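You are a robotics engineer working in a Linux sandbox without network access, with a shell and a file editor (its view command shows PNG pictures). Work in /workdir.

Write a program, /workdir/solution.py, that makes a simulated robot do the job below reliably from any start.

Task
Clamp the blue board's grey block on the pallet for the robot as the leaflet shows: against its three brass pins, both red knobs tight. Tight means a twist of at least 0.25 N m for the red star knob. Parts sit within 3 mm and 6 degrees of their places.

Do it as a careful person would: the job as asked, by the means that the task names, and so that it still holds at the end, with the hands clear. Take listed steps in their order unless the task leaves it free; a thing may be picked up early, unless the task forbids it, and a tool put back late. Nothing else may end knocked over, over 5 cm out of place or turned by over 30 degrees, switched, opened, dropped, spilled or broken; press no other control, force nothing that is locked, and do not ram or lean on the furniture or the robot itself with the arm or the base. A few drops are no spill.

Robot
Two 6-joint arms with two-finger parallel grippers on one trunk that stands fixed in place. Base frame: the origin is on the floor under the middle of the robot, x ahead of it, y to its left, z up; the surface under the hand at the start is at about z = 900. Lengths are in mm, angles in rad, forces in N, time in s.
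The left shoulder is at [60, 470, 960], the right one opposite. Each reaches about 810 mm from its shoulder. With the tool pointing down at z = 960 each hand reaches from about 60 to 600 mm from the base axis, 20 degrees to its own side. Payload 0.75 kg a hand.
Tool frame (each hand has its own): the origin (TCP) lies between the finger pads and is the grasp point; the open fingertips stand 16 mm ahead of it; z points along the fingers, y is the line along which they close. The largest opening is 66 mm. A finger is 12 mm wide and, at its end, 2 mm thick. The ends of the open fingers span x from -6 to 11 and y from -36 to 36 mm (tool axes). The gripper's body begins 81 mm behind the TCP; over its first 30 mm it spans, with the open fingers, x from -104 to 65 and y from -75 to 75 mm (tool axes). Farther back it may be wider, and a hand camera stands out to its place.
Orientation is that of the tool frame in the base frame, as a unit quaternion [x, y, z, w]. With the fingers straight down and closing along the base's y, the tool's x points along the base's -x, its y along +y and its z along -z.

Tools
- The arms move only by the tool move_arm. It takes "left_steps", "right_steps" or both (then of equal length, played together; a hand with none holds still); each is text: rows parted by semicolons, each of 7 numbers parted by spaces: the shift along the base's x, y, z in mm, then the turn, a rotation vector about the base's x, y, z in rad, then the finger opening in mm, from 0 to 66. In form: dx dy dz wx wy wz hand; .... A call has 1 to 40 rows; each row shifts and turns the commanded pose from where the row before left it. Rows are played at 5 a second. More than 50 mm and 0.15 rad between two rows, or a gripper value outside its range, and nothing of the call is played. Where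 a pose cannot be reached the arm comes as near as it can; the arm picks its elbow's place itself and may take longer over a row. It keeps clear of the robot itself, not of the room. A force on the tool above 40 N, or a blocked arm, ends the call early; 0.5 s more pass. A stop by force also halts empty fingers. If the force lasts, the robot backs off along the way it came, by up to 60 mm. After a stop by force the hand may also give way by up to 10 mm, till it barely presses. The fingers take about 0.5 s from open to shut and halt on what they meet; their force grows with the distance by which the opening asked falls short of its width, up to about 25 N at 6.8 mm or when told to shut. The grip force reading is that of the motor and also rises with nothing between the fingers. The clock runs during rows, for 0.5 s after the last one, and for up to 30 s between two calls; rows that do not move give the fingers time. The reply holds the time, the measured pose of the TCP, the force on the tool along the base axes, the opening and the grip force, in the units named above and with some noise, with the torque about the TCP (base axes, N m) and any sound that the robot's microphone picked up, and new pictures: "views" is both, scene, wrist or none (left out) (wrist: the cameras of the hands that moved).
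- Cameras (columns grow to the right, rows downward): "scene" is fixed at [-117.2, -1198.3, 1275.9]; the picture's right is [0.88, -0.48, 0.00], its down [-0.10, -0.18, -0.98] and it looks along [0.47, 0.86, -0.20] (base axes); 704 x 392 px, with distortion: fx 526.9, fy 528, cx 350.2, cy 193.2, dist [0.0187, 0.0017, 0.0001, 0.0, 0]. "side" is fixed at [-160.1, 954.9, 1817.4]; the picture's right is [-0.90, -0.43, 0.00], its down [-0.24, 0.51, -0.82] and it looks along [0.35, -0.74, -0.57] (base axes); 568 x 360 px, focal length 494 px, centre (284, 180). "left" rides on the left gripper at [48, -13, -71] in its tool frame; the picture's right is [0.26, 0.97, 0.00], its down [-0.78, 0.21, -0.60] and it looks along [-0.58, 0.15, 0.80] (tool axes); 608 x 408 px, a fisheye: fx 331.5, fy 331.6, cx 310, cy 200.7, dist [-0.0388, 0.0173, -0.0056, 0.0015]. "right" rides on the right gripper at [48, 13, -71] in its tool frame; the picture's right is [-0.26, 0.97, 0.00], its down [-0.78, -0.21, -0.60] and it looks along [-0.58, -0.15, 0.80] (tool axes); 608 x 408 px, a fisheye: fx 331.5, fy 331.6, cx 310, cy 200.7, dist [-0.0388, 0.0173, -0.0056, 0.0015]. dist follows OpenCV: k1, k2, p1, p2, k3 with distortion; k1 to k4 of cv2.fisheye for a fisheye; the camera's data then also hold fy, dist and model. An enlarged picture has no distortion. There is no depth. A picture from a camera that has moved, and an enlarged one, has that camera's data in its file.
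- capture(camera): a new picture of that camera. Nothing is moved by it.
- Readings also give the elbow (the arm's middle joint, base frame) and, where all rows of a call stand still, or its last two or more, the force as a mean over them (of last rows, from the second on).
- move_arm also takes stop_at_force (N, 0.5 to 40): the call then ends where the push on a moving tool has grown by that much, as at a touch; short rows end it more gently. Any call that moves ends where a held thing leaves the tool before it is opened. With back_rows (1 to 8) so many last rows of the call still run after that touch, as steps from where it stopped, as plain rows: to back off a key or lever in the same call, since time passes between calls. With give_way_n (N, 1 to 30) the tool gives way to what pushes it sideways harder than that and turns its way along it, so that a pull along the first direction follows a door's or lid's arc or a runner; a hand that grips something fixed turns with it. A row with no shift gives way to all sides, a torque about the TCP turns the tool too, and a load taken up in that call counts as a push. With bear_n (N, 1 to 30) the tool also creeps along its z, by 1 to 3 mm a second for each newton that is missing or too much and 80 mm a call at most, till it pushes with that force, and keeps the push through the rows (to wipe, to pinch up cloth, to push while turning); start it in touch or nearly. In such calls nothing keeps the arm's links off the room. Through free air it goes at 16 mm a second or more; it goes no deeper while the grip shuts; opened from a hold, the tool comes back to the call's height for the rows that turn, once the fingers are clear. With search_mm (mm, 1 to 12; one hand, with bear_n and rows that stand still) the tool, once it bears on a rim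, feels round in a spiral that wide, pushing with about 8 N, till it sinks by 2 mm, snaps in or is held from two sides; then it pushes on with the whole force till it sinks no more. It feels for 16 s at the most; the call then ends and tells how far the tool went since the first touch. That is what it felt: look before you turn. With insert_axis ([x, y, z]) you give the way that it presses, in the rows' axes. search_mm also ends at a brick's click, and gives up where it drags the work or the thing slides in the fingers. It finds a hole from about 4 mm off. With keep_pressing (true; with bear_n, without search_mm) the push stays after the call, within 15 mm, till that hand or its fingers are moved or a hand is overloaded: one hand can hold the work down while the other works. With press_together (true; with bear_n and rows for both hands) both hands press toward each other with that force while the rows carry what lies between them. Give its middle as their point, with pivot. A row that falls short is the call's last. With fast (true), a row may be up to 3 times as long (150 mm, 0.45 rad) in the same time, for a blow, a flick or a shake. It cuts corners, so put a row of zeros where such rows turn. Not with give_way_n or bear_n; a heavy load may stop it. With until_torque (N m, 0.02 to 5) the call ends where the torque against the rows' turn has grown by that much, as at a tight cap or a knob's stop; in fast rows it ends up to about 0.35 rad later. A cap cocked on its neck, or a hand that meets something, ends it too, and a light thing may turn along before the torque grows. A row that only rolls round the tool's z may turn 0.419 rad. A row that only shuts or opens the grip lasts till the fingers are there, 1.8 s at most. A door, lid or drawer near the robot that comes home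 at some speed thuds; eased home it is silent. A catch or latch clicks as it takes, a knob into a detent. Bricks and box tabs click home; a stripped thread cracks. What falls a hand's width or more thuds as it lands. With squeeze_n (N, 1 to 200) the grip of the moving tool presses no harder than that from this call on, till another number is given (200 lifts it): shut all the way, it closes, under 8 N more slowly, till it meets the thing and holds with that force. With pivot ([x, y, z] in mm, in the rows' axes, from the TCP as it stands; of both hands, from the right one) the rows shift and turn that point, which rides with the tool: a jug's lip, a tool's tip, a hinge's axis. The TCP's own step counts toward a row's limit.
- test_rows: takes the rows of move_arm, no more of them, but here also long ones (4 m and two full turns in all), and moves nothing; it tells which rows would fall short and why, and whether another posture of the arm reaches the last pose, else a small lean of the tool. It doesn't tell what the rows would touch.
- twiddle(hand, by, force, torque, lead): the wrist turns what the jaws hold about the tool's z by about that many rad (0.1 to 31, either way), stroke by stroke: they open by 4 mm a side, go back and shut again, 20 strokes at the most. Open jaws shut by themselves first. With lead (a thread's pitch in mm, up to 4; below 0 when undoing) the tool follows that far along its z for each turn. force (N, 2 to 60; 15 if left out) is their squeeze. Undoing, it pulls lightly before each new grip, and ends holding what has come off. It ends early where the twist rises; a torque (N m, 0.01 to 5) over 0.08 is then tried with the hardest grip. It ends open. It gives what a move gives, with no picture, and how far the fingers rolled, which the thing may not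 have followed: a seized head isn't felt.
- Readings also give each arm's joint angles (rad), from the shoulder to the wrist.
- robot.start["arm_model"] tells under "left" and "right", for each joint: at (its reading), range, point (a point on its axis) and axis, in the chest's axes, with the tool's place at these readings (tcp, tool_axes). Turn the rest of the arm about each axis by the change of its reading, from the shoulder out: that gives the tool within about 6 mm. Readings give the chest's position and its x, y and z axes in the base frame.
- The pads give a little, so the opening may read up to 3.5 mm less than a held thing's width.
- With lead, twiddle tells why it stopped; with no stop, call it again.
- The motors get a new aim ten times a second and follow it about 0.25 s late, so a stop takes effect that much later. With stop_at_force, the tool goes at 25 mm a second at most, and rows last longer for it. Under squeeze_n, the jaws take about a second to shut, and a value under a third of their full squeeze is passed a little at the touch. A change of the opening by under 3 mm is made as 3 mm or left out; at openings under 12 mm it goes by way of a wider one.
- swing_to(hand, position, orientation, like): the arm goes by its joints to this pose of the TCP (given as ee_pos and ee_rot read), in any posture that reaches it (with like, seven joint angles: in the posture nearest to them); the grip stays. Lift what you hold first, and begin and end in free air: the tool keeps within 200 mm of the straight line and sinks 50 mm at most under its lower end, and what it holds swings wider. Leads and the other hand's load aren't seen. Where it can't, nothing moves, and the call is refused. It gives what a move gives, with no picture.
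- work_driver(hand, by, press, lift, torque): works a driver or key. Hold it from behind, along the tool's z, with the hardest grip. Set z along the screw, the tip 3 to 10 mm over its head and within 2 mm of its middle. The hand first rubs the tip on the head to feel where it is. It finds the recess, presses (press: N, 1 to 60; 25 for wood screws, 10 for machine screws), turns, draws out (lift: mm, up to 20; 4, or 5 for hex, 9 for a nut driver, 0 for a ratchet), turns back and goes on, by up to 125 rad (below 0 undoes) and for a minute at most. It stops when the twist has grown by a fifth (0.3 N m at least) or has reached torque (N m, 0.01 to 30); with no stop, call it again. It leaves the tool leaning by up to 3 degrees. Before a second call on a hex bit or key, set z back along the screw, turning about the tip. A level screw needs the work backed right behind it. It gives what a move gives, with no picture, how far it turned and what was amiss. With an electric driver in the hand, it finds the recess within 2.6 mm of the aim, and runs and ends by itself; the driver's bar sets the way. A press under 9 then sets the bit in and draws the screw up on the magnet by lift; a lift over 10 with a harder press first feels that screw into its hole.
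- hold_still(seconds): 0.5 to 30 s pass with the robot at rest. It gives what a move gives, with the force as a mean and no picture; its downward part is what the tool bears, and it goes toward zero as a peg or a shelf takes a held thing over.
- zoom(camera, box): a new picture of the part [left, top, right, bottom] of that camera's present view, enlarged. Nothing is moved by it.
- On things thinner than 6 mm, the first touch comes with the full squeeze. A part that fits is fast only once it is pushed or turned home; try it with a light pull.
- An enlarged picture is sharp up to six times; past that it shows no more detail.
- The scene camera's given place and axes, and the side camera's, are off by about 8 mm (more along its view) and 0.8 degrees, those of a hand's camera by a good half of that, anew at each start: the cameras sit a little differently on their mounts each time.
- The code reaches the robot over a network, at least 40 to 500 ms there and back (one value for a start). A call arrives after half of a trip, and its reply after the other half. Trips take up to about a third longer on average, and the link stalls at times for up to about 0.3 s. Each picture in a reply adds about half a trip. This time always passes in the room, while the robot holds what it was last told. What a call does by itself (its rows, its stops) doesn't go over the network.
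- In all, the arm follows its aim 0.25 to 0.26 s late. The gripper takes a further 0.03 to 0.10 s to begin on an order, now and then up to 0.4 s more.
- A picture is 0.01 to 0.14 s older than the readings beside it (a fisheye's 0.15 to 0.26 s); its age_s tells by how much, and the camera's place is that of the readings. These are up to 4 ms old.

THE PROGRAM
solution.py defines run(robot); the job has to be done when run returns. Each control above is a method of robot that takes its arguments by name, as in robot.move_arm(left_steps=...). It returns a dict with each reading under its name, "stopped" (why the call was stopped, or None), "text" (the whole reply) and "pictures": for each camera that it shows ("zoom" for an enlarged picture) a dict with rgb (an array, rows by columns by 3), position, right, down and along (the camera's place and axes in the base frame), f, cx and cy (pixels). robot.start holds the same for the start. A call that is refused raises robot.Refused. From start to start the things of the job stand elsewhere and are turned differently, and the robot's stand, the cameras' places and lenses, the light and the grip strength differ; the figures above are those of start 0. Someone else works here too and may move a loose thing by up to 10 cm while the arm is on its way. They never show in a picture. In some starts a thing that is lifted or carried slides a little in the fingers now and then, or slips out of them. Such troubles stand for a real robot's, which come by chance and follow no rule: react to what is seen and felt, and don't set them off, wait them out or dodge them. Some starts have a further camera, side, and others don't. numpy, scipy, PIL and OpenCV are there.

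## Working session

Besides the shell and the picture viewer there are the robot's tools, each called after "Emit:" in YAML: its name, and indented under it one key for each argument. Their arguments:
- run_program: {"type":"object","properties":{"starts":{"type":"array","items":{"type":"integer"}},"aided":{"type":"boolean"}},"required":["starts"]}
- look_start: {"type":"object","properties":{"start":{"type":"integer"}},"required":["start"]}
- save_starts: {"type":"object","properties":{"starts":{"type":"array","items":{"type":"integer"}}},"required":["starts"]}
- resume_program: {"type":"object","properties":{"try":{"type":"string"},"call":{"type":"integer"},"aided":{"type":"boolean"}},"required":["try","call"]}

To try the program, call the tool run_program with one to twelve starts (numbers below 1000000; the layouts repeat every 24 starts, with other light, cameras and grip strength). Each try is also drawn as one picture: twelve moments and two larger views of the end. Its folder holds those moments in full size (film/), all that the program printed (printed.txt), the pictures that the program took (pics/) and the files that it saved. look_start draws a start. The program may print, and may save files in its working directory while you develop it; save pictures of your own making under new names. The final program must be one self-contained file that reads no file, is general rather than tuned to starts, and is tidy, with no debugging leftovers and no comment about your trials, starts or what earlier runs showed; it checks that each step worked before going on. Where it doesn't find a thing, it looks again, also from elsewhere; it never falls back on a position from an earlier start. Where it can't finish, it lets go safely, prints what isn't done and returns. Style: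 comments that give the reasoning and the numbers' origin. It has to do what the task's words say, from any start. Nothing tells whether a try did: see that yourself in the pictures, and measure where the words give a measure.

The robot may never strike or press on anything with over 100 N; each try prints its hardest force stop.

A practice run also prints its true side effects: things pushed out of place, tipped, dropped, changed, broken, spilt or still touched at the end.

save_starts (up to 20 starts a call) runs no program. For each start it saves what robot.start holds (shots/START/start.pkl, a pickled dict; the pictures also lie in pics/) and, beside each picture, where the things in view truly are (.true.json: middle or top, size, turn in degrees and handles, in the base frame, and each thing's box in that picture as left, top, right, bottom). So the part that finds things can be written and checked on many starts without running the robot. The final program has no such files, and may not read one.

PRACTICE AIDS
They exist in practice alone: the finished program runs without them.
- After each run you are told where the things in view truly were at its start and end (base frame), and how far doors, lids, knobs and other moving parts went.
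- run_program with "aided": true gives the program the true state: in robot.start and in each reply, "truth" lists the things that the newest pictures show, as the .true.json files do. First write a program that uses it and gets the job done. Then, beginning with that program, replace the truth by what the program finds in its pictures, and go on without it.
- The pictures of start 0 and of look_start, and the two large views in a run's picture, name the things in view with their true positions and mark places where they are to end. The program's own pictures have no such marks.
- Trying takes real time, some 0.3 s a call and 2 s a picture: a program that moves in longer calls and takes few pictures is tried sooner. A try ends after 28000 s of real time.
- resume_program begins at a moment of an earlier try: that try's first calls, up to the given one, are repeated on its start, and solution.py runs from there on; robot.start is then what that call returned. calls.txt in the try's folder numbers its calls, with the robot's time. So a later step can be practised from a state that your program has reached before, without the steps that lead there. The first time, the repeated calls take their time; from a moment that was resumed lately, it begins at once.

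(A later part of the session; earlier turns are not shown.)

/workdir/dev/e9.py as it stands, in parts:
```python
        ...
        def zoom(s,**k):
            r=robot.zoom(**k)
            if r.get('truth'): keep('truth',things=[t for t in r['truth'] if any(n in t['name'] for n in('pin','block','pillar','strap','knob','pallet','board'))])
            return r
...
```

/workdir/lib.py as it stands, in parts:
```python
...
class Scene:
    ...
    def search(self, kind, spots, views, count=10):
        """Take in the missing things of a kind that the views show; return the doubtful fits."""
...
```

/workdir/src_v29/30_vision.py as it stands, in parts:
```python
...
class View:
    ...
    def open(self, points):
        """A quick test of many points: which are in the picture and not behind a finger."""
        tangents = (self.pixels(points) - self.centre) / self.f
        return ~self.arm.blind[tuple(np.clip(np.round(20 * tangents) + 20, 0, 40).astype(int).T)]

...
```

View /workdir/runs/030_start80/film.png

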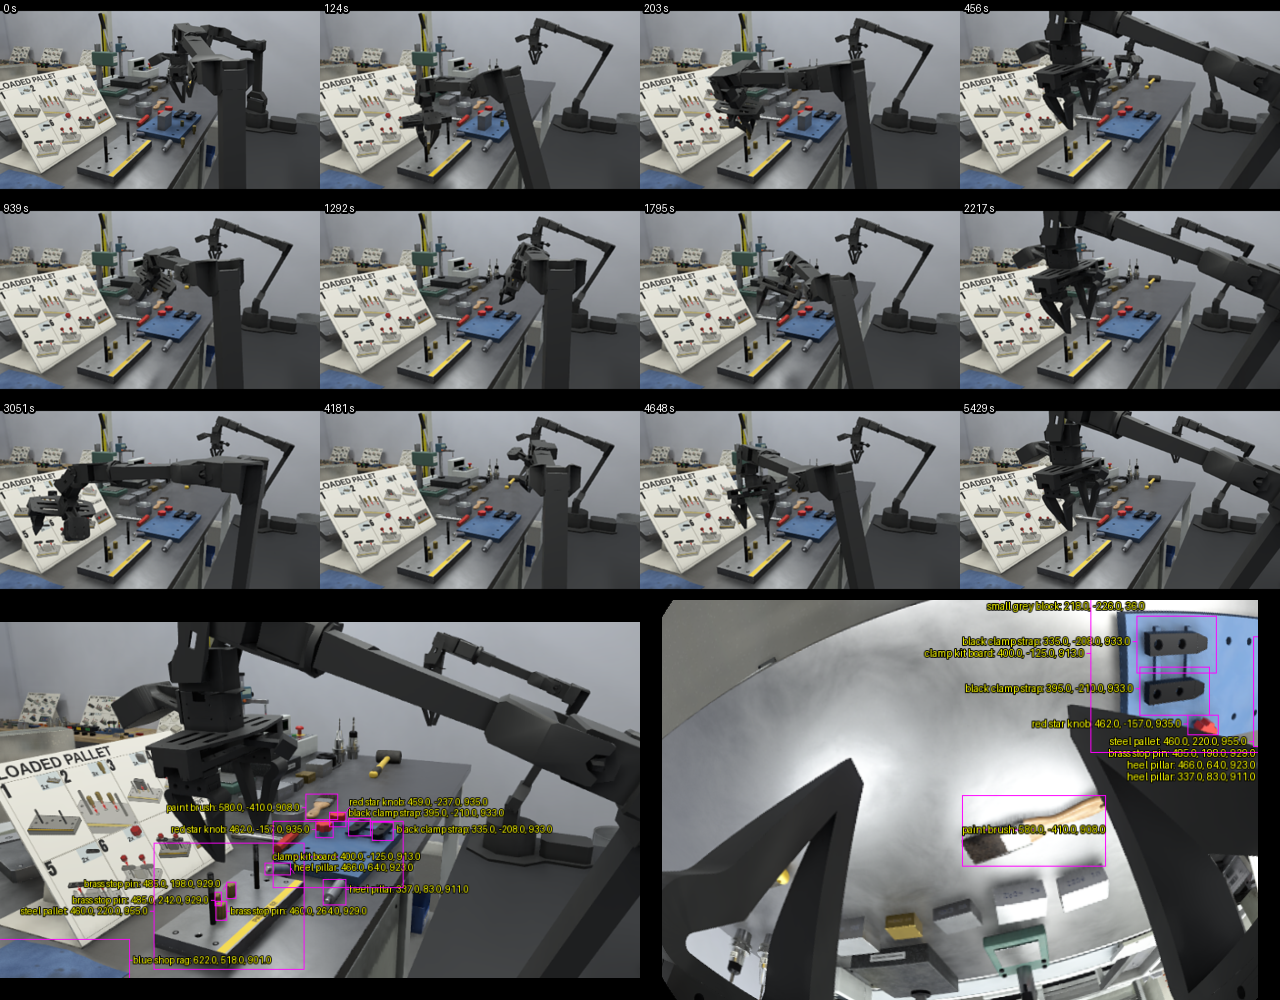

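```bash
cd /workdir; head -3 runs/030_start80/calls.txt; awk 'NR>=95 && NR<=175' runs/030_start80/calls.txt | cut -c1-200; ls runs/030_start80/pics | sed -n 1,200p | grep png | tr '\n' ' '
```

```text
1 4.3 s move_arm
2 8.5 s move_arm
3 8.7 s zoom
95 186.6 s move_arm
96 187.4 s move_arm
97 188.3 s move_arm
98 189.2 s move_arm
99 190.1 s move_arm
100 191.0 s move_arm
101 192.2 s move_arm
102 193.9 s move_arm
103 195.1 s move_arm
104 195.2 s zoom
105 200.9 s move_arm
106 201.1 s zoom
107 202.1 s move_arm
108 202.9 s move_arm
109 203.9 s move_arm
110 204.7 s move_arm
111 205.6 s move_arm
112 205.7 s zoom
113 206.0 s zoom
114 207.9 s move_arm
115 208.7 s move_arm
116 209.6 s move_arm
117 210.4 s move_arm
118 211.3 s move_arm
119 212.1 s move_arm
120 213.0 s move_arm
121 213.8 s move_arm
122 214.7 s move_arm
123 215.5 s move_arm
124 216.4 s move_arm
125 217.2 s move_arm
126 218.7 s move_arm
127 219.9 s move_arm
128 222.9 s move_arm
129 224.4 s move_arm
130 224.5 s zoom
131 233.2 s move_arm
132 233.4 s zoom
133 237.0 s move_arm
134 237.2 s zoom
135 241.6 s move_arm
136 241.8 s zoom
137 244.3 s move_arm
138 245.9 s move_arm
139 247.4 s move_arm
140 250.3 s move_arm
141 253.5 s move_arm
142 253.7 s zoom
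143 257.3 s move_arm
144 257.5 s zoom
145 260.6 s move_arm
146 260.7 s zoom
147 268.6 s move_arm
148 268.8 s zoom
149 276.4 s move_arm
150 276.5 s zoom
151 281.4 s move_arm
152 286.3 s move_arm
153 286.4 s zoom
154 293.9 s move_arm
155 294.1 s zoom
156 310.4 s move_arm
157 314.4 s move_arm
158 314.5 s zoom
159 321.3 s move_arm
160 321.4 s zoom
161 326.3 s move_arm
162 329.3 s move_arm
163 329.4 s zoom
164 335.1 s move_arm
165 335.2 s zoom
166 349.6 s move_arm
167 349.7 s zoom
168 352.7 s move_arm
169 352.8 s zoom
170 358.9 s move_arm
171 362.8 s move_arm
172 363.0 s zoom
173 366.9 s move_arm
174 367.1 s zoom
175 385.2 s move_arm
000_left.png 000_right.png 000_scene.png 000_side.png 004_zoom.png 006_zoom.png 009_zoom.png 012_zoom.png 014_zoom.png 017_zoom.png 021_zoom.png 024_zoom.png 026_zoom.png 029_zoom.png 031_zoom.png 035_zoom.png 046_zoom.png 049_zoom.png 050_zoom.png 070_zoom.png 073_zoom.png 082_zoom.png 084_zoom.png 085_zoom.png 1003_zoom.png 1005_zoom.png 1007_zoom.png 1009_zoom.png 1011_zoom.png 1014_zoom.png 1016_zoom.png 1019_zoom.png 1021_zoom.png 1023_zoom.png 1025_zoom.png 1027_zoom.png 1029_zoom.png 1032_zoom.png 1034_zoom.png 1036_zoom.png 1038_zoom.png 1041_zoom.png 1044_zoom.png 1046_zoom.png 1048_zoom.png 1051_zoom.png 1053_zoom.png 1055_zoom.png 1057_zoom.png 1059_zoom.png 105_zoom.png 1061_zoom.png 1063_zoom.png 1066_zoom.png 1069_zoom.png 1071_zoom.png 1073_zoom.png 1075_zoom.png 1080_zoom.png 1082_zoom.png 1084_zoom.png 1087_zoom.png 1089_zoom.png 108_zoom.png 1091_zoom.png 1093_zoom.png 1095_zoom.png 1098_zoom.png 1100_zoom.png 1102_zoom.png 1104_zoom.png 1107_zoom.png 1109_zoom.png 1111_zoom.png 1113_zoom.png 1115_zoom.png 1118_zoom.png 1120_zoom.png 1122_zoom.png 1124_zoom.png 1126_zoom.png 1128_zoom.png 1131_zoom.png 1134_zoom.png 1136_zoom.png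 1138_zoom.png 1140_zoom.png 1142_zoom.png 1145_zoom.png 1148_zoom.png 1151_zoom.png 1153_zoom.png 1156_zoom.png 1158_zoom.png 1161_zoom.png 1163_zoom.png 1166_zoom.png 1168_zoom.png 1172_zoom.png 1174_zoom.png 
```

```bash
cd /workdir; wc -l src/*.py; cat src/70_job.py
```

```text
    97 src/10_geometry.py
   136 src/20_shapes.py
   156 src/25_things.py
   167 src/30_vision.py
    46 src/35_terrain.py
   147 src/37_search.py
   397 src/40_arm.py
   369 src/50_scene.py
   142 src/60_plan.py
   368 src/70_job.py
  2025 total
# ---------------------------------------------------------------- the job

PITCH = 1.5  # of the M10 studs


class Job(Scene):
    """The steps of the leaflet. Each is checked, and what has gone wrong is planned anew."""

    def holds(self, arm, since):
        """Make sure that the fingers still have their load; the pads give up to 3.5 mm."""
        part = arm.load
        if part and not -6 < arm.width - part.width < 3:
            arm.load = None
            self.lose(part, "is not in the fingers", np.linspace(since[:3, 3], arm.tool[:3, 3], 8))

    def check_load(self, arm):
        """See in a close-up how the load sits in the fingers; tell how far it has slid."""
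        part, tool = arm.load, arm.tool
        self.holds(arm, tool)
        local = apply(inv(arm.camera(arm.posture)) @ tool @ part.held, part.kind.corners)
        tangents = local[:, :2] / local[:, 2:]
        half = min(np.ptp(tangents, axis=0).max() / 2 + 0.15, 0.75)
        view = self.view(arm, (tangents.min(0) + tangents.max(0)) / 2, half)
        # It can slide along the pads and turn between them: a little, or else farther.
        doubts = [spread([slide, 0.5, slide, 0.015, twist, 0.015], tool[:3, :3])
                  for slide, twist in ((2, 0.05), (5, 0.2))]
        fit = nearby_fit(part.kind, tool @ part.held, *doubts, [view], self.things())
        say("   load", view.number, part.kind.name, fit.seen, fit.merit, gap(part.held, inv(tool) @ fit.T) * [1, 1, 1, 57, 57, 57])  #DBG
        keep("fit", n=view.number, cam=view.T, tool=tool, kind=part.kind.name, T=fit.T, T0=tool @ part.held, load=True)  #DBG
        before = apply(part.held, part.kind.corners)
        if fit.merit > 0.25:
            part.held = inv(tool) @ fit.T
        return norm(apply(part.held, part.kind.corners) - before, axis=1).max()

    def hover(self, arm, part, grip):
        """Bring the open hand over a part, and see that it and those round it are as they were."""
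        cleared = []
        while True:
            view = self.go(arm, arm.solve(part.T @ grip))
            doubted = [part] * (not self.refit(part, [view])) + self.doubted(view)
            doubted = [other for other in doubted if other not in cleared]
            if not doubted:
                return
            self.confirm(doubted[0])
            cleared.append(doubted[0])

    def pick(self, move):
        """Grip a part and lift it clear of its hole."""
        arm, part = move.arm, move.part
        self.hover(arm, part, move.grip)
        arm.fingers(move.opening)
        arm.reach(part.T @ move.grip)
        arm.fingers(0)
        say("   shut", arm.width, arm.push, arm.reply[arm.name + "_grasp_force"])  #DBG
        # The pads centre the part and square it up; along them it stays as it was met.
        aside = gap(inv(move.grip), inv(arm.tool) @ part.T)
        part.held = nudge(inv(move.grip), aside * [1, 0, 1, 0, 1, 0])
        arm.load, part.width = part, move.width
        self.holds(arm, part.T)
        risen = arm.rise(part.kind.entry + 15)
        say("   lifted", arm.width, gap(part.T, arm.tool @ part.held)[:3], arm.push)  #DBG
        self.holds(arm, part.T)
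        if risen < 8:
            raise Setback(f"the {part.kind.name} does not come up")

    def descend(self, arm, seat, foot, entry, snug=False):
        """Lower the load till it stalls; return the height left.

        The hand then goes slack, with the lag that it had in free air, which is returned too.
        """
        lag, free = arm.lag, arm.push
        height = due = gap(seat, arm.tool @ foot)[2]
        # In free air, friction may hold the hand back by 10 mm. The last 2.5 mm the load may drop.
        while height > 0.5 and height - due < (14 if height > 2.5 else 4) and arm.push < free + 9:
            # Once it has entered, the hole steers it, and the hand only keeps it upright.
            due = min(due + 0.5, height) - 3
            height = arm.sink(seat, foot, 3, 0.6 * np.repeat([height > entry - 2, 1], 3))[2]
            self.holds(arm, seat)
        # A leaning hand may slide back as it sets down; what has to sit snug is steered home again.
        for _ in range(4):
            if snug and height < 3.5 and gap(seat, arm.tool @ foot)[:2].min() < -1.2:
                height = arm.sink(seat, foot, max(height, 0))[2]
                say("      snug", height)  #DBG
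        arm.bear(foot, -arm.load.kind.weight * EZ, lag)
        say("      eased", gap(seat, arm.tool @ foot) * [1, 1, 1, 57, 57, 57], arm.push, arm.force)  #DBG
        return height, lag

    def lower(self, arm, place, T):
        """Seat the load at T; tell whether it is seated."""
        part, kind, entry = arm.load, arm.load.kind, place.entry
        special = kind if place.goal is not None else None
        if special is KNOB:
            T, entry = shift(z=entry) @ T, 0
        seat = shift(z=apply(T, kind.corners)[:, 2].min() - T[2, 3]) @ T
        foot = part.held @ inv(T) @ seat
        if special is BLOCK:
            # Down past the pins with 2.5 mm to spare, then lightly against them.
            for height in 32, 8:
                arm.reach(shift(-2.5, -2.5, height) @ seat, foot, 1, 3)
            seat = shift(0.7, 0.7) @ seat
            for _ in range(2):
                arm.sink(seat, foot, 0)
            return abs(self.descend(arm, seat, foot, -np.inf, snug=True)[0]) < 3.5
        # A hole takes what comes within 2 mm of its middle. After a miss, try beside it.
        for aside in (0, 0), (1, -1), (-1, 1):
            arm.reach(shift(*aside, entry + 4.5) @ seat, foot, 0.8, 2)
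            height, lag = self.descend(arm, shift(*aside) @ seat, foot, entry)
            # A peg that is half in slides home when it is let go.
            down = -3.5 < height < max(3.5, kind.round * entry / 2)
            if down and norm(gap(seat, arm.tool @ foot)[:2]) < 5:
                say("   put", part.kind.name, gap(seat, arm.tool @ foot) * [1, 1, 1, 57, 57, 57])  #DBG
                return special is not KNOB or self.start_thread(arm, seat[:3, 3], foot, lag)
            say("      PECK", gap(seat, arm.tool @ foot)[:3])  #DBG
            arm.rise(max(entry + 6 - height, 5))
        return False

    @staticmethod
    def swing(arm, axis, angle, begin=None, aside=(0, 0), **options):
        """Turn the hand about an upright axis, rising or sinking as the thread does; return the turn.

        Over the first 25 degrees it also moves aside by that much.
        """
        angles = np.linspace(0, angle, int(abs(angle) / 0.05) + 2)
        middles = axis[:2] + np.outer(np.minimum(np.abs(angles) / (25 * DEG), 1), aside)
        screw = shift(*middles.T, PITCH * angles / (2 * np.pi)) @ turn(EZ, angles) @ shift(*-axis[:2])
        begin = arm.tool if begin is None else begin
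        arm.follow(arm.solve(screw @ begin), **options)
        return angle / 2 + wrap(yaw_of((arm.tool @ inv(begin))[:, 0]) - angle / 2)

    def start_thread(self, arm, axis, foot, lag):
        """Turn the knob while it bears on its stud, and try with a light pull whether it has caught."""
        arm.bear(foot, -4 * EZ, lag)
        self.swing(arm, axis, -FIRST_TURN, pace=18, rest=1)
        level = arm.tool[2, 3]
        # Friction takes an unknown share of the pull, which so has to grow till it shows in the reading.
        for force in 7, 12, 17:
            arm.bear(foot, force * EZ, lag)
            say("      pull", arm.tool[2, 3] - level, arm.push, arm.force)  #DBG
            caught = arm.tool[2, 3] < level + 3
            if not caught or arm.push < -6:
                break
        arm.bear(foot, np.zeros(3), lag)
        return caught

    def release(self, arm, T, opening):
        """Let the load go at T, draw back and see that it is there."""
        part, arm.load = arm.load, None
        part.T, part.held = T, None
        arm.fingers(opening)
        if not self.refit(part, [self.go(arm, arm.posture)]):
            self.confirm(part)

    def put(self, arm, places):
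        """Put the load down at one of the places, or else at a rest."""
        part, kind = arm.load, arm.load.kind
        for attempt in range(8):
            self.check_load(arm)
            terrain = self.terrain()
            choice = (attempt < 4 and landing(arm, places, terrain)
                      or landing(arm, rests(self, kind, terrain), terrain))
            if not choice:
                raise Setback(f"the {kind.name} sits too badly in the fingers")
            (place, T, opening), since = choice, arm.tool
            height = 36 if kind is BLOCK else place.entry + 20  # the block passes over the pins, 24 high
            over = arm.over(T @ inv(part.held), np.eye(4), height)
            try:
                self.go(arm, arm.solve(over), 0)
                self.holds(arm, since)
                if arm.tool[2, 3] > over[2, 3] + 20:
                    arm.reach(over, sideways=3, vertical=6)
                    self.look(arm)
                if self.check_load(arm) > 2.5:
                    continue
                if self.lower(arm, place, T):
                    break
            except Blocked as trouble:
                print(f"Setback: {trouble}.")
                say("SETBACK", trouble)  #DBG
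            self.holds(arm, since)
            arm.rise(place.entry + 10)
        else:
            raise Setback(f"the {kind.name} does not go into its place")
        if kind is KNOB and place.goal is not None:
            part.goal = place.goal  # it has withstood a pull, so it is on its thread
            T = shift(*T[:3, 3] + place.entry * EZ) @ turn(EZ, yaw_of((arm.tool @ part.held)[:, 0]))
        self.release(arm, T, opening)
        self.note_goals()
        if part.goal != place.goal:  # One view alone may be 2 mm off.
            self.confirm(part)

    def tighten(self, arm, axis, room):
        """Turn on in small steps, by room at most; return the turn and whether the knob is tight.

        The twist grows by 0.025 N m a degree, and friction adds up to 0.25 to its reading, so 0.6 is
        enough. Leaning fingers may slip round the knob before that: then it has to level off over 0.45.
        """
        turned, twists = 0, [0, 0, 0]
        for _ in range(int(min(room, 40 * DEG) / (2.5 * DEG))):
            turned += self.swing(arm, axis, -2.5 * DEG, rest=1)
            twists.append(arm.torque[2])
            say("      tighten", turned / DEG, arm.width, arm.force, arm.torque)  #DBG
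            if min(twists[-2:]) > 0.6 or np.mean(twists[-4:]) > 0.45 and twists[-1] < twists[-2]:
                return turned, True
        return turned, False

    def follow_pallet(self, knob):
        """A knob cannot leave its stud: if it is seen beside it, turning it has slid the pallet."""
        slid = shift(*knob.T[:2, 3] - STUDS[knob.goal])
        self.calibration.state, knob.T = self.calibration.centred_on(slid, self.arms), inv(slid) @ knob.T

    def screw_down(self, knob):
        """Turn a knob clockwise, stroke by stroke, till it is tight on its strap."""
        arm, grip, high, low = widest_swing(self, knob)
        axis, yaw, creep = KNOB.goals[knob.goal][:3, 3], None, np.zeros(2)
        say("SCREW", arm.name, np.arccos(-grip[2, 2]) / DEG, high / DEG, low / DEG)  #DBG
        # The thread is six turns long; the strokes are enough for twelve.
        for _ in range(int(24 * np.pi / max(high - low - 30 * DEG, 30 * DEG))):
            # The pads lie flat on a lobe, or across two, every 30 degrees.
            lobe = yaw_of(knob.T[:, 0])
            start = high - (high - lobe + 5 * DEG) % (30 * DEG) + 5 * DEG
            if yaw is None:
                self.hover(arm, knob, turn(EZ, start - lobe) @ grip)
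            else:
                around = shift(*knob.T[:3, 3]) @ turn(EZ, yaw) @ grip
                self.swing(arm, axis, start - yaw, around, pace=35, rest=2)
                if arm.stopped or not self.refit(knob, [self.look(arm)]):
                    raise Setback("the hand has lost the knob")
                creep += knob.T[:2, 3] - axis[:2]
            self.follow_pallet(knob)
            arm.reach(shift(*knob.T[:3, 3]) @ turn(EZ, start) @ grip, np.eye(4), 1.5, 2.5)
            arm.fingers(0)
            if abs(arm.width - KNOB.widths[0]) > 7:
                raise Setback("the hand has lost the knob")
            # The hand's true arc is a mm or two off the planned one; if the pallet creeps, steer against it.
            aside = -unit(creep) * np.clip(0.8 * (norm(creep) - 1), 0, 3)
            yaw = start + self.swing(arm, axis, low - start, aside=aside, pace=25, until_torque=0.3)
            say("   stroke", (yaw - start) / DEG, knob.T[2, 3], arm.width, arm.force, arm.torque, arm.stopped, creep)  #DBG
            tight = False
            if arm.stopped or arm.torque[2] > 0.3:
                turned, tight = self.tighten(arm, axis, yaw - low)
                yaw += turned
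            knob.T = knob.T @ turn(EZ, yaw - start)
            knob.T[2, 3] = max(knob.T[2, 3] + PITCH * (yaw - start) / (2 * np.pi), axis[2])
            arm.fingers(62)
            self.calibration.unsettle(PALLET, self.arms, 2 if tight else 0.3)
            if tight:
                arm.rise(40)
                self.confirm(knob)
                self.follow_pallet(knob)
                if knob.T[2, 3] > axis[2] + 3:
                    raise Setback("a knob is stiff before it bears on its strap")
                knob.tight = True
                return
        raise Setback("a knob does not get tight")

    def note_goals(self):
        """Mark the parts that are at a goal, with some of the task's 3 mm and 6 degrees in hand."""
        for part in self.parts:
            # A part in a hole, on a stud or under a clamp is surer of its place than any view is.
            leeway, part.goal = 1 if part.goal is None else 2.5, None
            limits = np.array([7.5, 7.5, 2.5 * leeway])
            if part.kind is BLOCK:  # It has no hole. Unless it touches its pins, it is set anew a few times.
                limits[:2] = 1.7 if leeway == 1 and self.failures < 4 else limits[2]
            for number, goal in enumerate(part.kind.goals if part.kind in KINDS else []):
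                off = part.T[:3, 3] - goal[:3, 3]
                if part.kind is KNOB:  # anywhere along its thread
                    off[2] -= np.clip(off[2], 0, KNOB.entry)
                axes = [2] if part.kind.round or part.kind is KNOB else [0, 2]
                askew = norm((goal @ part.kind.twins - part.T)[:, :3, axes], axis=1).max(1).min()
                if norm(off / limits) < 1 and askew < 5 * DEG * leeway:
                    part.goal = number

    def carry(self, move, places):
        """Make a move. Of the places, any with the same goal as its own will do."""
        say("MOVE", move.part.kind.name, move.arm.name, np.arccos(-(move.part.T @ move.grip)[2, 2].clip(-1, 1)) / DEG, move.opening, move.part.T[:3, 3].round(), move.place.T[:3, 3].round())  #DBG
        self.pick(move)
        self.put(move.arm, [place for place in places if place.goal == move.place.goal] or [move.place])

    def advance(self, kind):
        """Bring a part of this kind one move nearer to a free goal."""
        own = [part for part in self.parts if part.kind is kind]
        spins = KNOB_SPINS if kind is KNOB else [UPRIGHT]
        wishes = [[Place(T @ spin, kind.entry, number) for spin in spins]
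                  for number, T in enumerate(kind.goals) if all(part.goal != number for part in own)]
        for margin in 1, 0:
            offers = [plan(self, part, wishes, margin) for part in own if part.goal is None]
            # Share out the goals as cheaply as may be; easy parts go first and so make room for the rest.
            shares = [[offer[n] for n, offer in enumerate(order)] for order in permutations(offers)]
            costs = np.minimum([[move.cost for move in share] for share in shares], 1000)
            for move in shares[np.argmin(costs @ 0.9 ** np.arange(len(offers)))]:
                if np.isfinite(move.cost):
                    return self.carry(move, sum(wishes, []))
        raise Setback(f"no {kind.name} lies so that it can be gripped")

    def assemble(self):
        """Do whatever comes next in the leaflet, till nothing is left."""
        undone = None
        while self.failures < 22:
            self.find_lost()
            self.note_goals()
            self.failures = 0 if undone not in (None, self.undone()) else self.failures + 1
            undone = self.undone()
            keep("state", state=self.calibration.state, cov=self.calibration.cov, parts=[(p.kind.name, p.T, p.held, p.goal, p.tight) for p in self.parts])  #DBG
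            slack = [p for p in self.parts if p.kind is KNOB and p.goal is not None and not p.tight]
            left = [kind for kind in KINDS if any(p.kind is kind and p.goal is None for p in self.parts)]
            if slack:
                self.screw_down(slack[0])
            elif left:
                self.advance(left[0])
            else:
                return self.inspect()

    def inspect(self):
        """Look the finished pallet over from three sides."""
        parts, views = [part for part in self.parts if part.kind in KINDS], []
        points = np.vstack([apply(part.T, part.kind.points[::9]) for part in parts])
        for _ in range(3):
            views.append(self.look_at(points, 220, views))
        for part in parts:
            if not self.refit(part, views):
                self.confirm(part)
        self.note_goals()
        if self.undone():
            raise Setback("a part is out of place")

    def undone(self):
        """What is not done, in words."""
        self.note_goals()
        counts = [(kind, sum(p.kind is kind and p.goal is not None and (p.tight or kind is not KNOB)
                             for p in self.parts)) for kind in KINDS]
        return ", ".join(f"{len(kind.goals) - done} x {kind.name}" for kind, done in counts
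                         if done < len(kind.goals))

    def let_go(self):
        """Set down what is held, on whatever is under it, and draw the hand back."""
        for arm in self.out:
            with suppress(Setback):
                self.holds(arm, arm.tool)
                if arm.load:
                    self.descend(arm, shift(z=BENCH - arm.tool[2, 3]) @ arm.tool, np.eye(4), np.inf)
            with suppress(Setback):
                if arm.load:
                    self.release(arm, arm.tool @ arm.load.held, min(arm.load.width + 8, 66))
                else:
                    arm.fingers(max(arm.opening, min(arm.width + 10, 66)))
                    arm.rise(30)


def run(robot):
    """Do the job, going on after each setback from what is then seen, and end with the hands clear."""
    job = Job(robot)
    for _ in range(40):
        try:
            if not job.surveyed:
                job.take_stock()
            job.assemble()
            break
        except (Setback, np.linalg.LinAlgError) as trouble:
            print(f"Setback: {trouble}.")
            say("SETBACK", trouble)  #DBG
            job.let_go()
            # When nothing works several times running, the picture of the bench may be wrong.
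            job.failures += 1
            job.surveyed &= job.failures not in (7, 8, 15, 16)
    for arm in job.arms:
        with suppress(Setback):
            job.park(arm)
    print(f"Not done: {job.undone()}." if job.undone() else "The block is clamped.")
```

```bash
cd /workdir; python3 - <<'E'
import glob,re
from PIL import Image, ImageDraw
fs=[(int(re.search(r'/(\d+)_',f).group(1)) if False else int(f.split('/')[-1].split('_')[0]),f) for f in glob.glob('runs/030_start80/pics/*zoom.png')]
fs=sorted(x for x in fs if 100<=x[0]<=175)
print([n for n,_ in fs])
W=320;H=240
im=Image.new('RGB',(W*5,H*((len(fs)+4)//5)))
for i,(n,f) in enumerate(fs):
    p=Image.open(f).convert('RGB'); p.thumbnail((W,H)); ImageDraw.Draw(p).text((3,3),str(n),fill='yellow'); im.paste(p,(i%5*W,i//5*H))
im.save('m.png')
E
```

```text
[105, 108, 123, 125, 132, 133, 151, 154, 156, 158, 165, 167, 170, 172, 175]
```

View /workdir/m.png

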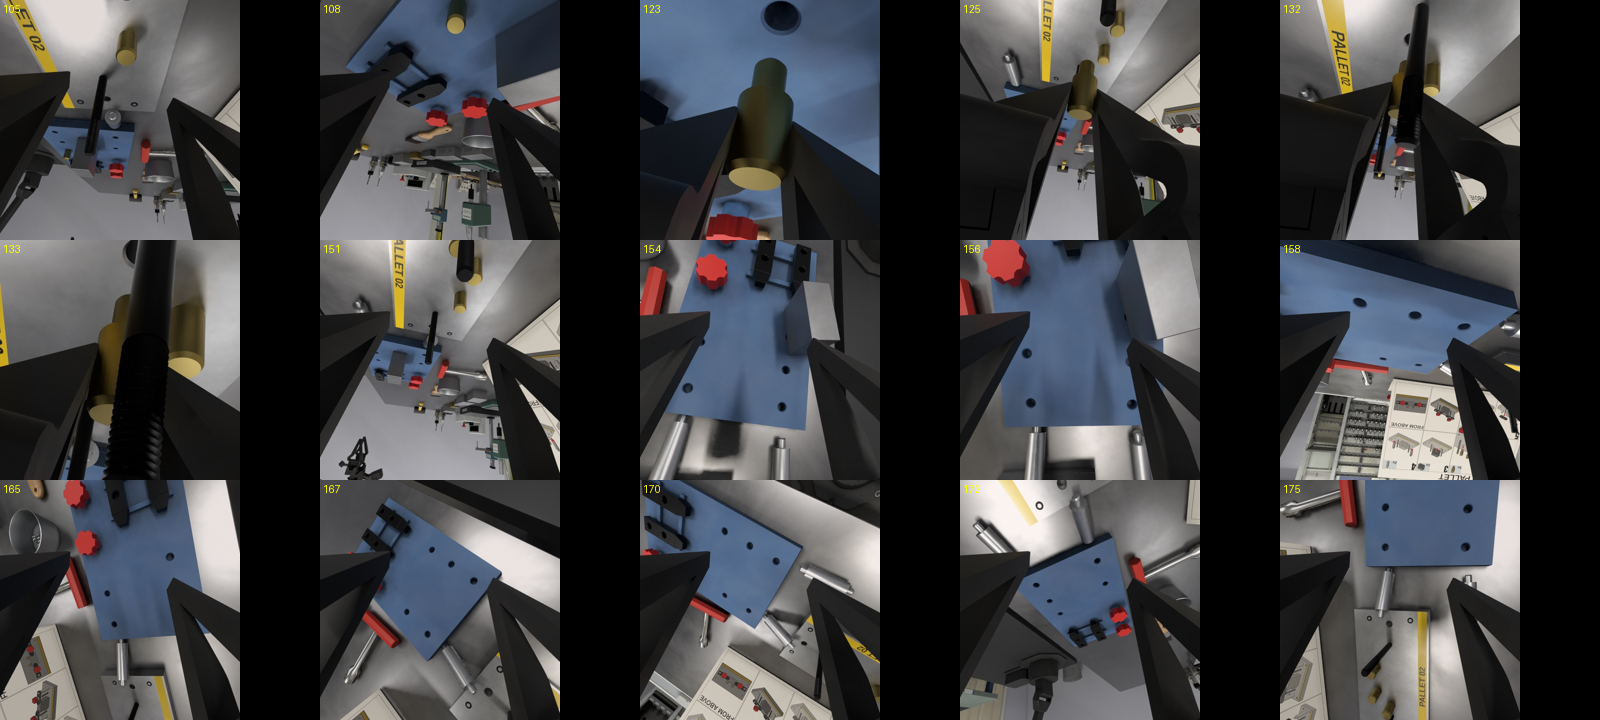

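```bash
cd /workdir; cat src/50_scene.py
```

```text
# ---------------------------------------------------------------- what the robot knows

class Part:
    """A thing that has been found: its kind, its pose and its state in the job."""

    def __init__(self, kind, T):
        self.kind, self.T = kind, T
        self.held = None  # its pose in the tool frame, while a hand holds it
        self.width = None  # between the fingers that hold it
        self.goal = None  # its place on the pallet, once it is seen to be there
        self.tight = False  # for a knob


class Scene:
    """The arms, the things found so far, and the ways to look at them."""

    def __init__(self, robot):
        self.calibration = Calibration()
        self.arms = [Arm(robot, name, self.calibration) for name in ("left", "right")]
        self.out = list(self.arms)  # the arms that are not parked
        self.random = np.random.default_rng(0)
        self.fixtures, self.parts, self.clutter = {}, [], []
        self.surveyed = False
        self.failures = 0  # tries and setbacks since a part was last brought to its place
        self.misfits = {}  # for each fixture: the views in a row that it did not fit
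        self.last_seen = {}  # for a kind of which a part is lost: points where it was

    def missing(self, kind):
        return len(kind.goals if kind in KINDS else [kind]) - sum(p.kind is kind for p in self.parts)

    def variety(self, *shape):
        """Random costs that grow with the failures, so that a way that has failed is not tried for ever."""
        return max(self.failures - 2, 0) * self.random.random(shape)

    def things(self, *without):
        """The shapes and poses of all that was found and is not in a hand."""
        return ([(shape, place(None)) for shape, place in self.fixtures.items() if shape not in without]
                + [(p.kind, p.T) for p in self.parts if p.held is None and p not in without])

    def terrain(self, *without):
        """What the hands keep clear of. A part balanced on its peg falls at a touch: it gets 6 mm more."""
        def balanced(kind, T):
            return abs(T[2, 2]) > 0.95 and min(norm((self.holes(kind) - T)[:, :3, 3], axis=1), default=0) > 7

        unseen = [(UNSEEN, np.eye(4))] * (not self.surveyed or any(map(self.missing, KINDS)))
        berths = [(kind, shift(*aside) @ T) for kind, T in self.things(*without) if balanced(kind, T)
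                  for aside in circle(6, 4, n=6)]
        return Terrain(self.things(*without) + self.clutter + unseen + berths)

    def park(self, arm):
        """Take the hand high up before its own shoulder, where it is clear of the work and the other arm."""
        if arm in self.out:
            beside = shift(*arm.shoulder + [230, 0, 200]) @ turn(EY, np.pi)
            arm.travel(arm.joints(beside), arm.opening, self.terrain())
            self.out.remove(arm)

    def go(self, arm, posture, opening=66):
        """Go to a posture, or over it, and look. Only one arm at a time is over the work."""
        for other in self.arms:
            if other is not arm:
                self.park(other)
        self.out = [arm]
        arm.travel(posture, opening, self.terrain())
        return self.look(arm)

    def viewpoint(self, arm, points, near, earlier=(), without=()):
        """The posture whose picture adds most to the earlier views of the points, and how much."""
        # Random cameras that look at one of the points, from up to 1 rad off the vertical.
        a, b, c, d = self.random.random((4, 4000))
        cameras = (pose(p=self.random.choice(points, len(a))) @ turn(EZ, 2 * np.pi * a)
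                   @ turn(EY, np.sqrt(b)) @ shift(z=near * (0.9 + 1.3 * c ** 2))
                   @ turn(EY, np.pi) @ turn(EZ, 2 * np.pi * d) @ turn(EX, -0.2))
        tools = cameras @ inv(self.calibration.errors(arm)[2])
        q = arm.solve(tools)
        picks = np.flatnonzero((arm.slack(q) > 0) & (tools[:, 2, 2] < -0.6))[:300]
        picks = picks[self.terrain().headroom(tools[picks], arm.outline(66), arm.STRAY)[0] > arm.SAG]
        if not len(picks):
            return None, 0
        cameras, q = cameras[picks], q[picks]
        terrain = Terrain(self.things(*without))
        worth = sight(cameras, points, near, terrain, arm.blind)
        rays = unit(cameras[:, None, :3, 3] - points)
        for view in earlier:
            # A second view is worth half, and only if it comes from 30 degrees away.
            apart = norm(rays - unit(view.T[:3, 3] - points), axis=2)
            had = sight(view.T[None], points, near, terrain, view.arm.blind)
            worth *= 1 - had * (1 - np.minimum(apart, 0.5))
        worth = worth.mean(1)
        best = np.argmax(worth * (1 - 0.06 * np.abs(q - arm.posture).max(1)))
        return q[best], worth[best]

    def view(self, arm, *window):
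        view = View(arm.picture(*window), np.eye(4))
        view.arm, view.posture, view.fingers = arm, arm.posture, hand_shape(arm.width, True)
        view.number = TRACE["n"] = TRACE["n"] + 1  #DBG
        keep("view", arm=arm.name, q=arm.posture, width=arm.width, pic=view.picture, n=view.number)  #DBG
        return self.placed(view)

    def placed(self, view):
        """The view, with its camera where the calibration now puts it."""
        view.T = view.arm.camera(view.posture)
        view.hand = [(view.fingers, view.arm.tool_at(view.posture))]
        return view

    def look(self, arm):
        """Take a wide picture, and learn from it where its camera truly is."""
        view = self.view(arm)
        self.calibration.loosen(arm, 0.001)
        for shape, place in self.fixtures.items():
            others = self.things(shape) + arm.carried()
            if self.shows(view, shape, place(None), others):
                self.misfits[shape] += 1
                settled = self.calibration.cov
                for slide in 0, 4, 20:
                    self.calibration.unsettle(shape, self.arms, slide)
                    if self.register(view, shape, place, others):
                        self.misfits[shape] = 0
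                        break
                    self.calibration.cov = settled
                # One view may be spoilt by a shadow or a glare; three running are not.
                if self.misfits[shape] == 3:
                    self.surveyed = False
                    raise Setback(f"the {shape.name} is not where it was")
        keep("look", n=view.number, T=view.T, tool=arm.tool, state=self.calibration.state, cov=self.calibration.cov, parts=[(p.kind.name, p.T if p.held is None else arm.tool @ p.held) for p in self.parts])  #DBG
        return view

    def look_at(self, points, near, earlier=(), without=(), arms=None):
        """Look at points from a new side, with the arm that sees them best."""
        offers = [(*self.viewpoint(arm, points, near, earlier, without), arm)
                  for arm in arms or self.arms]
        posture, _, arm = max(offers, key=lambda offer: offer[1] * (4 + (offer[2] in self.out)))
        if posture is None:
            raise Setback("no place to look from")
        return self.go(arm, posture)

    @staticmethod
    def shows(view, shape, T, others=()):
        """Whether a fixture can be fitted. From afar the view is so flat that wrong fits look good too."""
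        return norm(T[:3, 3] - view.T[:3, 3]) < 520 and len(view.edges(shape, T, others)) >= 70

    def register(self, view, shape, place, others, least=50):
        """Fit a fixture, and correct the calibration by the fit."""
        def relation(state):
            return inv(view.arm.camera(view.posture, state)) @ place(state)

        if not self.shows(view, shape, place(None), others):
            return False
        T, _, prior = self.calibration.expect(relation)
        # The encoders' steps of 1.5 mrad blur each single view.
        prior = prior + spread([0.3] * 3 + [0.001] * 3)
        own = view.from_camera(others)
        vague = np.trace(prior[:3, :3]) > 16
        fit = (best_fit(shape, T, prior, [own], (), 9, (70, 50, 30, 16, 9, 5, 3)) if vague
               else Fit(shape, T, prior, [own], (), (9, 5, 3)))
        # A wide search finds chance fits more easily, the more so on few edges.
        good = fit.seen >= least and fit.support > 0.4 + vague * 20 / fit.seen
        say("   reg", view.number, shape.name, vague, fit.seen, fit.support, gap(inv(T), inv(fit.T)) * [1, 1, 1, 57, 57, 57])  #DBG
        if good:
            self.calibration.learn(relation, fit.T, prior, fit.cov)
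            self.placed(view)
        return good

    def register_fingers(self, arm, views):
        """Learn the camera's seat from the open fingers, seen against all those backgrounds."""
        def relation(state):
            return inv(self.calibration.errors(arm, state)[2])

        T, _, prior = self.calibration.expect(relation)
        own = [view.from_camera() for view in views]
        for view in own:
            view.hand = []
        fit = best_fit(views[0].fingers, T, prior, own, (), 30, (24, 14, 9, 5, 3))
        say("fingers", arm.name, fit.seen, fit.support, gap(T, fit.T) * [1, 1, 1, 57, 57, 57], np.diag(prior)[:3] ** 0.5)  #DBG
        if fit.support < 0.5:
            raise Setback(f"the {arm.name} camera does not show its fingers")
        self.calibration.learn(relation, fit.T, prior, fit.cov)

    def spot_fixtures(self, view):
        """Try yellow stripes for the pallet, then blue patches for the board.

        The stripe is 250 by 14 and the board 300 by 190, but either may be partly hidden.
        Returns points on those that did not fit, which are worth a better look.
        """
        calibration, hints = self.calibration, []
        across = turn(EZ, -np.pi / 2)
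        if PALLET not in self.fixtures:
            for T, length, width in list(view.patches(YELLOW, 0.25, 0)):
                if 60 < length < 330 and width < 40:
                    T, before = T @ across @ shift(55), calibration.state.copy()
                    calibration.state = calibration.centred_on(T, self.arms)
                    if self.register(self.placed(view), PALLET, lambda _: np.eye(4), self.things(), 250):
                        self.fixtures[PALLET] = lambda _: np.eye(4)
                        self.clutter = [(BEHIND, np.eye(4))]
                        return self.spot_fixtures(view)
                    calibration.state = before
                    self.placed(view)
                    hints.append(apply(T, PALLET.marks[1][:, :3]))
        elif BOARD not in self.fixtures:
            for T, length, width in list(view.patches(BLUE, 0.2, BOARD_TOP)):
                if 60 < width and length < 450:
                    T = T @ across
                    calibration.state[:3] = *T[:2, 3], yaw_of(T[:, 0])
                    if length > 250 and self.register(view, BOARD, calibration.board, (), 200):
                        self.fixtures[BOARD] = calibration.board
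                        break
                    hints.append(apply(T, BOARD.marks[0][::4, :3]))
        return hints

    def find_fixtures(self):
        """Look over the bench within the arms' reach, from above all that may stand on it."""
        self.calibration.reset()
        self.misfits = {PALLET: 0, BOARD: 0}
        self.fixtures, self.clutter = {}, [(UNSEEN, shift(1040, 0, 200))]
        self.parts = [part for part in self.parts if part.goal is not None]  # these go with the pallet
        bench = np.mgrid[350:620:30, -400:401:30, 900:901].reshape(3, -1).T
        views, hints = [], []
        for _ in range(16):
            hinted = bool(hints)
            points = hints.pop(0) if hinted else apply(self.calibration.errors(self.arms[0])[0], bench)
            views.append(self.look_at(points + 25 * EZ, 300, () if hinted else [*map(self.placed, views)]))
            known = len(self.fixtures)
            fresh = self.spot_fixtures(views[-1])
            if BOARD in self.fixtures:
                return
            if not hinted or len(self.fixtures) > known:
                hints = fresh
        raise Setback("the pallet and the board were not found")

    def ground(self, border, step):
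        """A grid over the fixtures and a border round them. The bench ends just before the board."""
        front = apply(self.calibration.board(), SLAB.corners)[:, 0].min() - 60
        grid = np.mgrid[int(front):300:step, -800:801:step, 5:6].reshape(3, -1).T.astype(float)
        return grid[np.any([shape.distance(apply(inv(place(None)), grid)) < border
                            for shape, place in self.fixtures.items()], 0)
                    & (BEHIND.distance(grid) > 0)]

    def survey(self):
        """Find the fixtures, and calibrate both arms on views that cover them; return the views."""
        self.find_fixtures()
        views = []
        for arm in sorted(self.arms, key=lambda arm: arm not in self.out):
            own = []
            for _ in range(5):
                own.append(self.look_at(self.ground(55, 25), 230, views + own, arms=[arm]))
            self.register_fingers(arm, own)
            views += own
        keep("survey", n=[v.number for v in views], state=self.calibration.state, cov=self.calibration.cov)  #DBG
        for shape, place in self.fixtures.items():
            fit = Fit(shape, place(None), spread([0.5] * 3 + [0.002] * 3),
                      [*map(self.placed, views)], self.things(shape), (3,))
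            say("SURVEY", shape.name, fit.seen, fit.merit)  #DBG
            if fit.merit < 0.28:  # no better than chance
                raise Setback(f"the views of the {shape.name} do not agree")
        return views

    def refit(self, part, views):
        """Fit a resting part near where it should be; tell whether it is there."""
        kind, doubt = part.kind, resting_doubt(part.kind, part.T)
        wider = doubt + spread([4, 4, 0, 0, 0, 0.08])
        fit = nearby_fit(kind, part.T, doubt, wider, views, self.things(part))
        say("   refit", [v.number for v in views], kind.name, fit.seen, fit.merit, gap(part.T, fit.T) * [1, 1, 1, 57, 57, 57])  #DBG
        keep("fit", n=views[-1].number, cam=views[-1].T, tool=views[-1].hand[0][1], kind=kind.name, T=fit.T, T0=part.T)  #DBG
        if fit.merit > 0.33:
            part.T = fit.T
        return fit.merit > 0.33

    def lose(self, part, reason, places):
        self.parts.remove(part)
        self.last_seen[part.kind] = np.atleast_2d(places)
        raise Setback(f"a {part.kind.name} {reason}")

    def confirm(self, part):
        """Look at a part from two sides; if it is not there, it is lost."""
        views = []
        for _ in range(2):
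            views.append(self.look_at(apply(part.T, part.kind.points[::3]), 170, views, [part]))
        if not self.refit(part, views):
            self.lose(part, "is not where it was", part.T[:3, 3])

    def doubted(self, view):
        """The parts that a view should show plainly but does not."""
        doubted = []
        for part in self.parts:
            if part.held is None and part.kind in KINDS and norm(part.T[:3, 3] - view.T[:3, 3]) < 350:
                doubt = resting_doubt(part.kind, part.T)
                fit = Fit(part.kind, part.T, doubt, [view], self.things(part), (6, 4, 3))
                whole = len(part.kind.edges(apply(inv(part.T), view.T[:3, 3])))
                if fit.seen > 0.6 * whole and fit.support < 0.22:
                    say("   DOUBT", view.number, part.kind.name, part.T[:3, 3], fit.seen, fit.support)  #DBG
                    doubted.append(part)
        return doubted

    def holes(self, kind):
        """The poses of a pin or a pillar in the holes of the board and of the pallet."""
        if kind not in (PIN, PILLAR):
            return np.zeros((0, 4, 4))
        mouths = [self.calibration.board() @ shift(*hole) for hole in BOARD_HOLES]
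        mouths += [shift(*hole) for hole in PIN_HOLES + PILLAR_HOLES]
        return mouths @ shift(z=kind.foot - kind.entry)

    def search(self, kind, spots, views, count=10):
        """Take in the missing things of a kind that the views show; return the doubtful fits."""
        def vacant(fit):
            core = apply(fit.T, 0.6 * kind.points)
            return (all(p.kind.distance(apply(inv(p.T), core)).min() > 0 for p in self.parts)
                    and all(shape.distance(apply(inv(T), core)).mean() > 0 for shape, T in self.things()))

        def sure(fit):
            """About half of a thing's edges show; chance matches under a third, if there are two views."""
            one_view = len(kind.edges(apply(inv(fit.T), views[-1].T[:3, 3])))
            # The pallet's stripe has about the width and the tint of a pin.
            on_stripe = kind is PIN and (np.abs(fit.T[:2, 3] - (-55, 0)) < (10, 125)).all()
            return fit.merit > 0.38 + 0.07 * on_stripe and fit.seen > 1.2 * one_view

        seats = [*self.holes(kind), *shift(z=5) @ self.holes(kind)] or (kind.goals if kind in KINDS else [])
        if kind is KNOB:
            seats = [T @ shift(z=z) @ KNOB_SPINS for T in seats for z in (1, 4, 7)]
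        while before := self.missing(kind):
            fits = candidates(kind, spots, views, self.things(), seats, count)
            say("search", kind.name, len(spots), len(views), *[f"{f.merit:.2f}@{f.T[:3, 3].round()}" for f in fits[:4]])  #DBG
            for fit in fits:
                if self.missing(kind) and sure(fit) and vacant(fit):
                    self.parts.append(Part(kind, fit.T))
            if self.missing(kind) == before:
                return [fit for fit in fits if fit.merit > 0.22 and vacant(fit)]
        return []

    def seek(self, kind, spots, views, rounds):
        """Search those spots; while a part is missing, add views of them and of what is doubtful."""
        doubtful, examined = self.search(kind, spots, views, 30) if views else [], []
        for _ in range(rounds):
            if not self.missing(kind):
                return
            targets = [(self.random.choice(spots, 200), 220)] * 3
            for fit in doubtful:
                if all(norm(gap(fit.T, T)[:3]) > 25 for T in examined):
                    examined.append(fit.T)
                    targets[:1] = [(apply(fit.T, kind.points[::3]), 180)] * 2
                    break
            for points, near in targets:
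                views.append(self.look_at(points, near, views))
            doubtful = self.search(kind, spots, views, 30)

    def take_stock(self):
        """Find the parts on and round the board: the plainest first, since each explains edges away."""
        views, spots = self.survey(), self.ground(150, 4)
        off = BOARD.distance(apply(inv(self.calibration.board()), spots))
        for kind in KNOB, STRAP, BLOCK:
            self.search(kind, spots[off < 20], views)
        for thing in HANDLE, TIN:
            self.search(thing, spots[off > 20][::3], views)
        self.surveyed = True
        for kind in KINDS[::-1]:  # The pins come last, since a pillar's end is like one.
            self.search(kind, spots[off < 125], views)
            self.seek(kind, spots, views, 2)

    def find_lost(self):
        """Look for missing parts: first round where they were last, then all over."""
        for kind in filter(self.missing, KINDS[::-1]):
            spots, views = self.ground(190, 4), []
            if kind in self.last_seen:  # the task says that a thing may be moved by 100 mm
                off = norm(spots[:, None, :2] - self.last_seen.pop(kind)[:, :2], axis=2).min(1)
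                self.seek(kind, spots[off < off.min() + 120], views, 2)
            self.seek(kind, spots, views, 4)
            if self.missing(kind):
                self.surveyed = False  # It may have been taken for another thing.
                raise Setback(f"a {kind.name} is nowhere to be seen")
```

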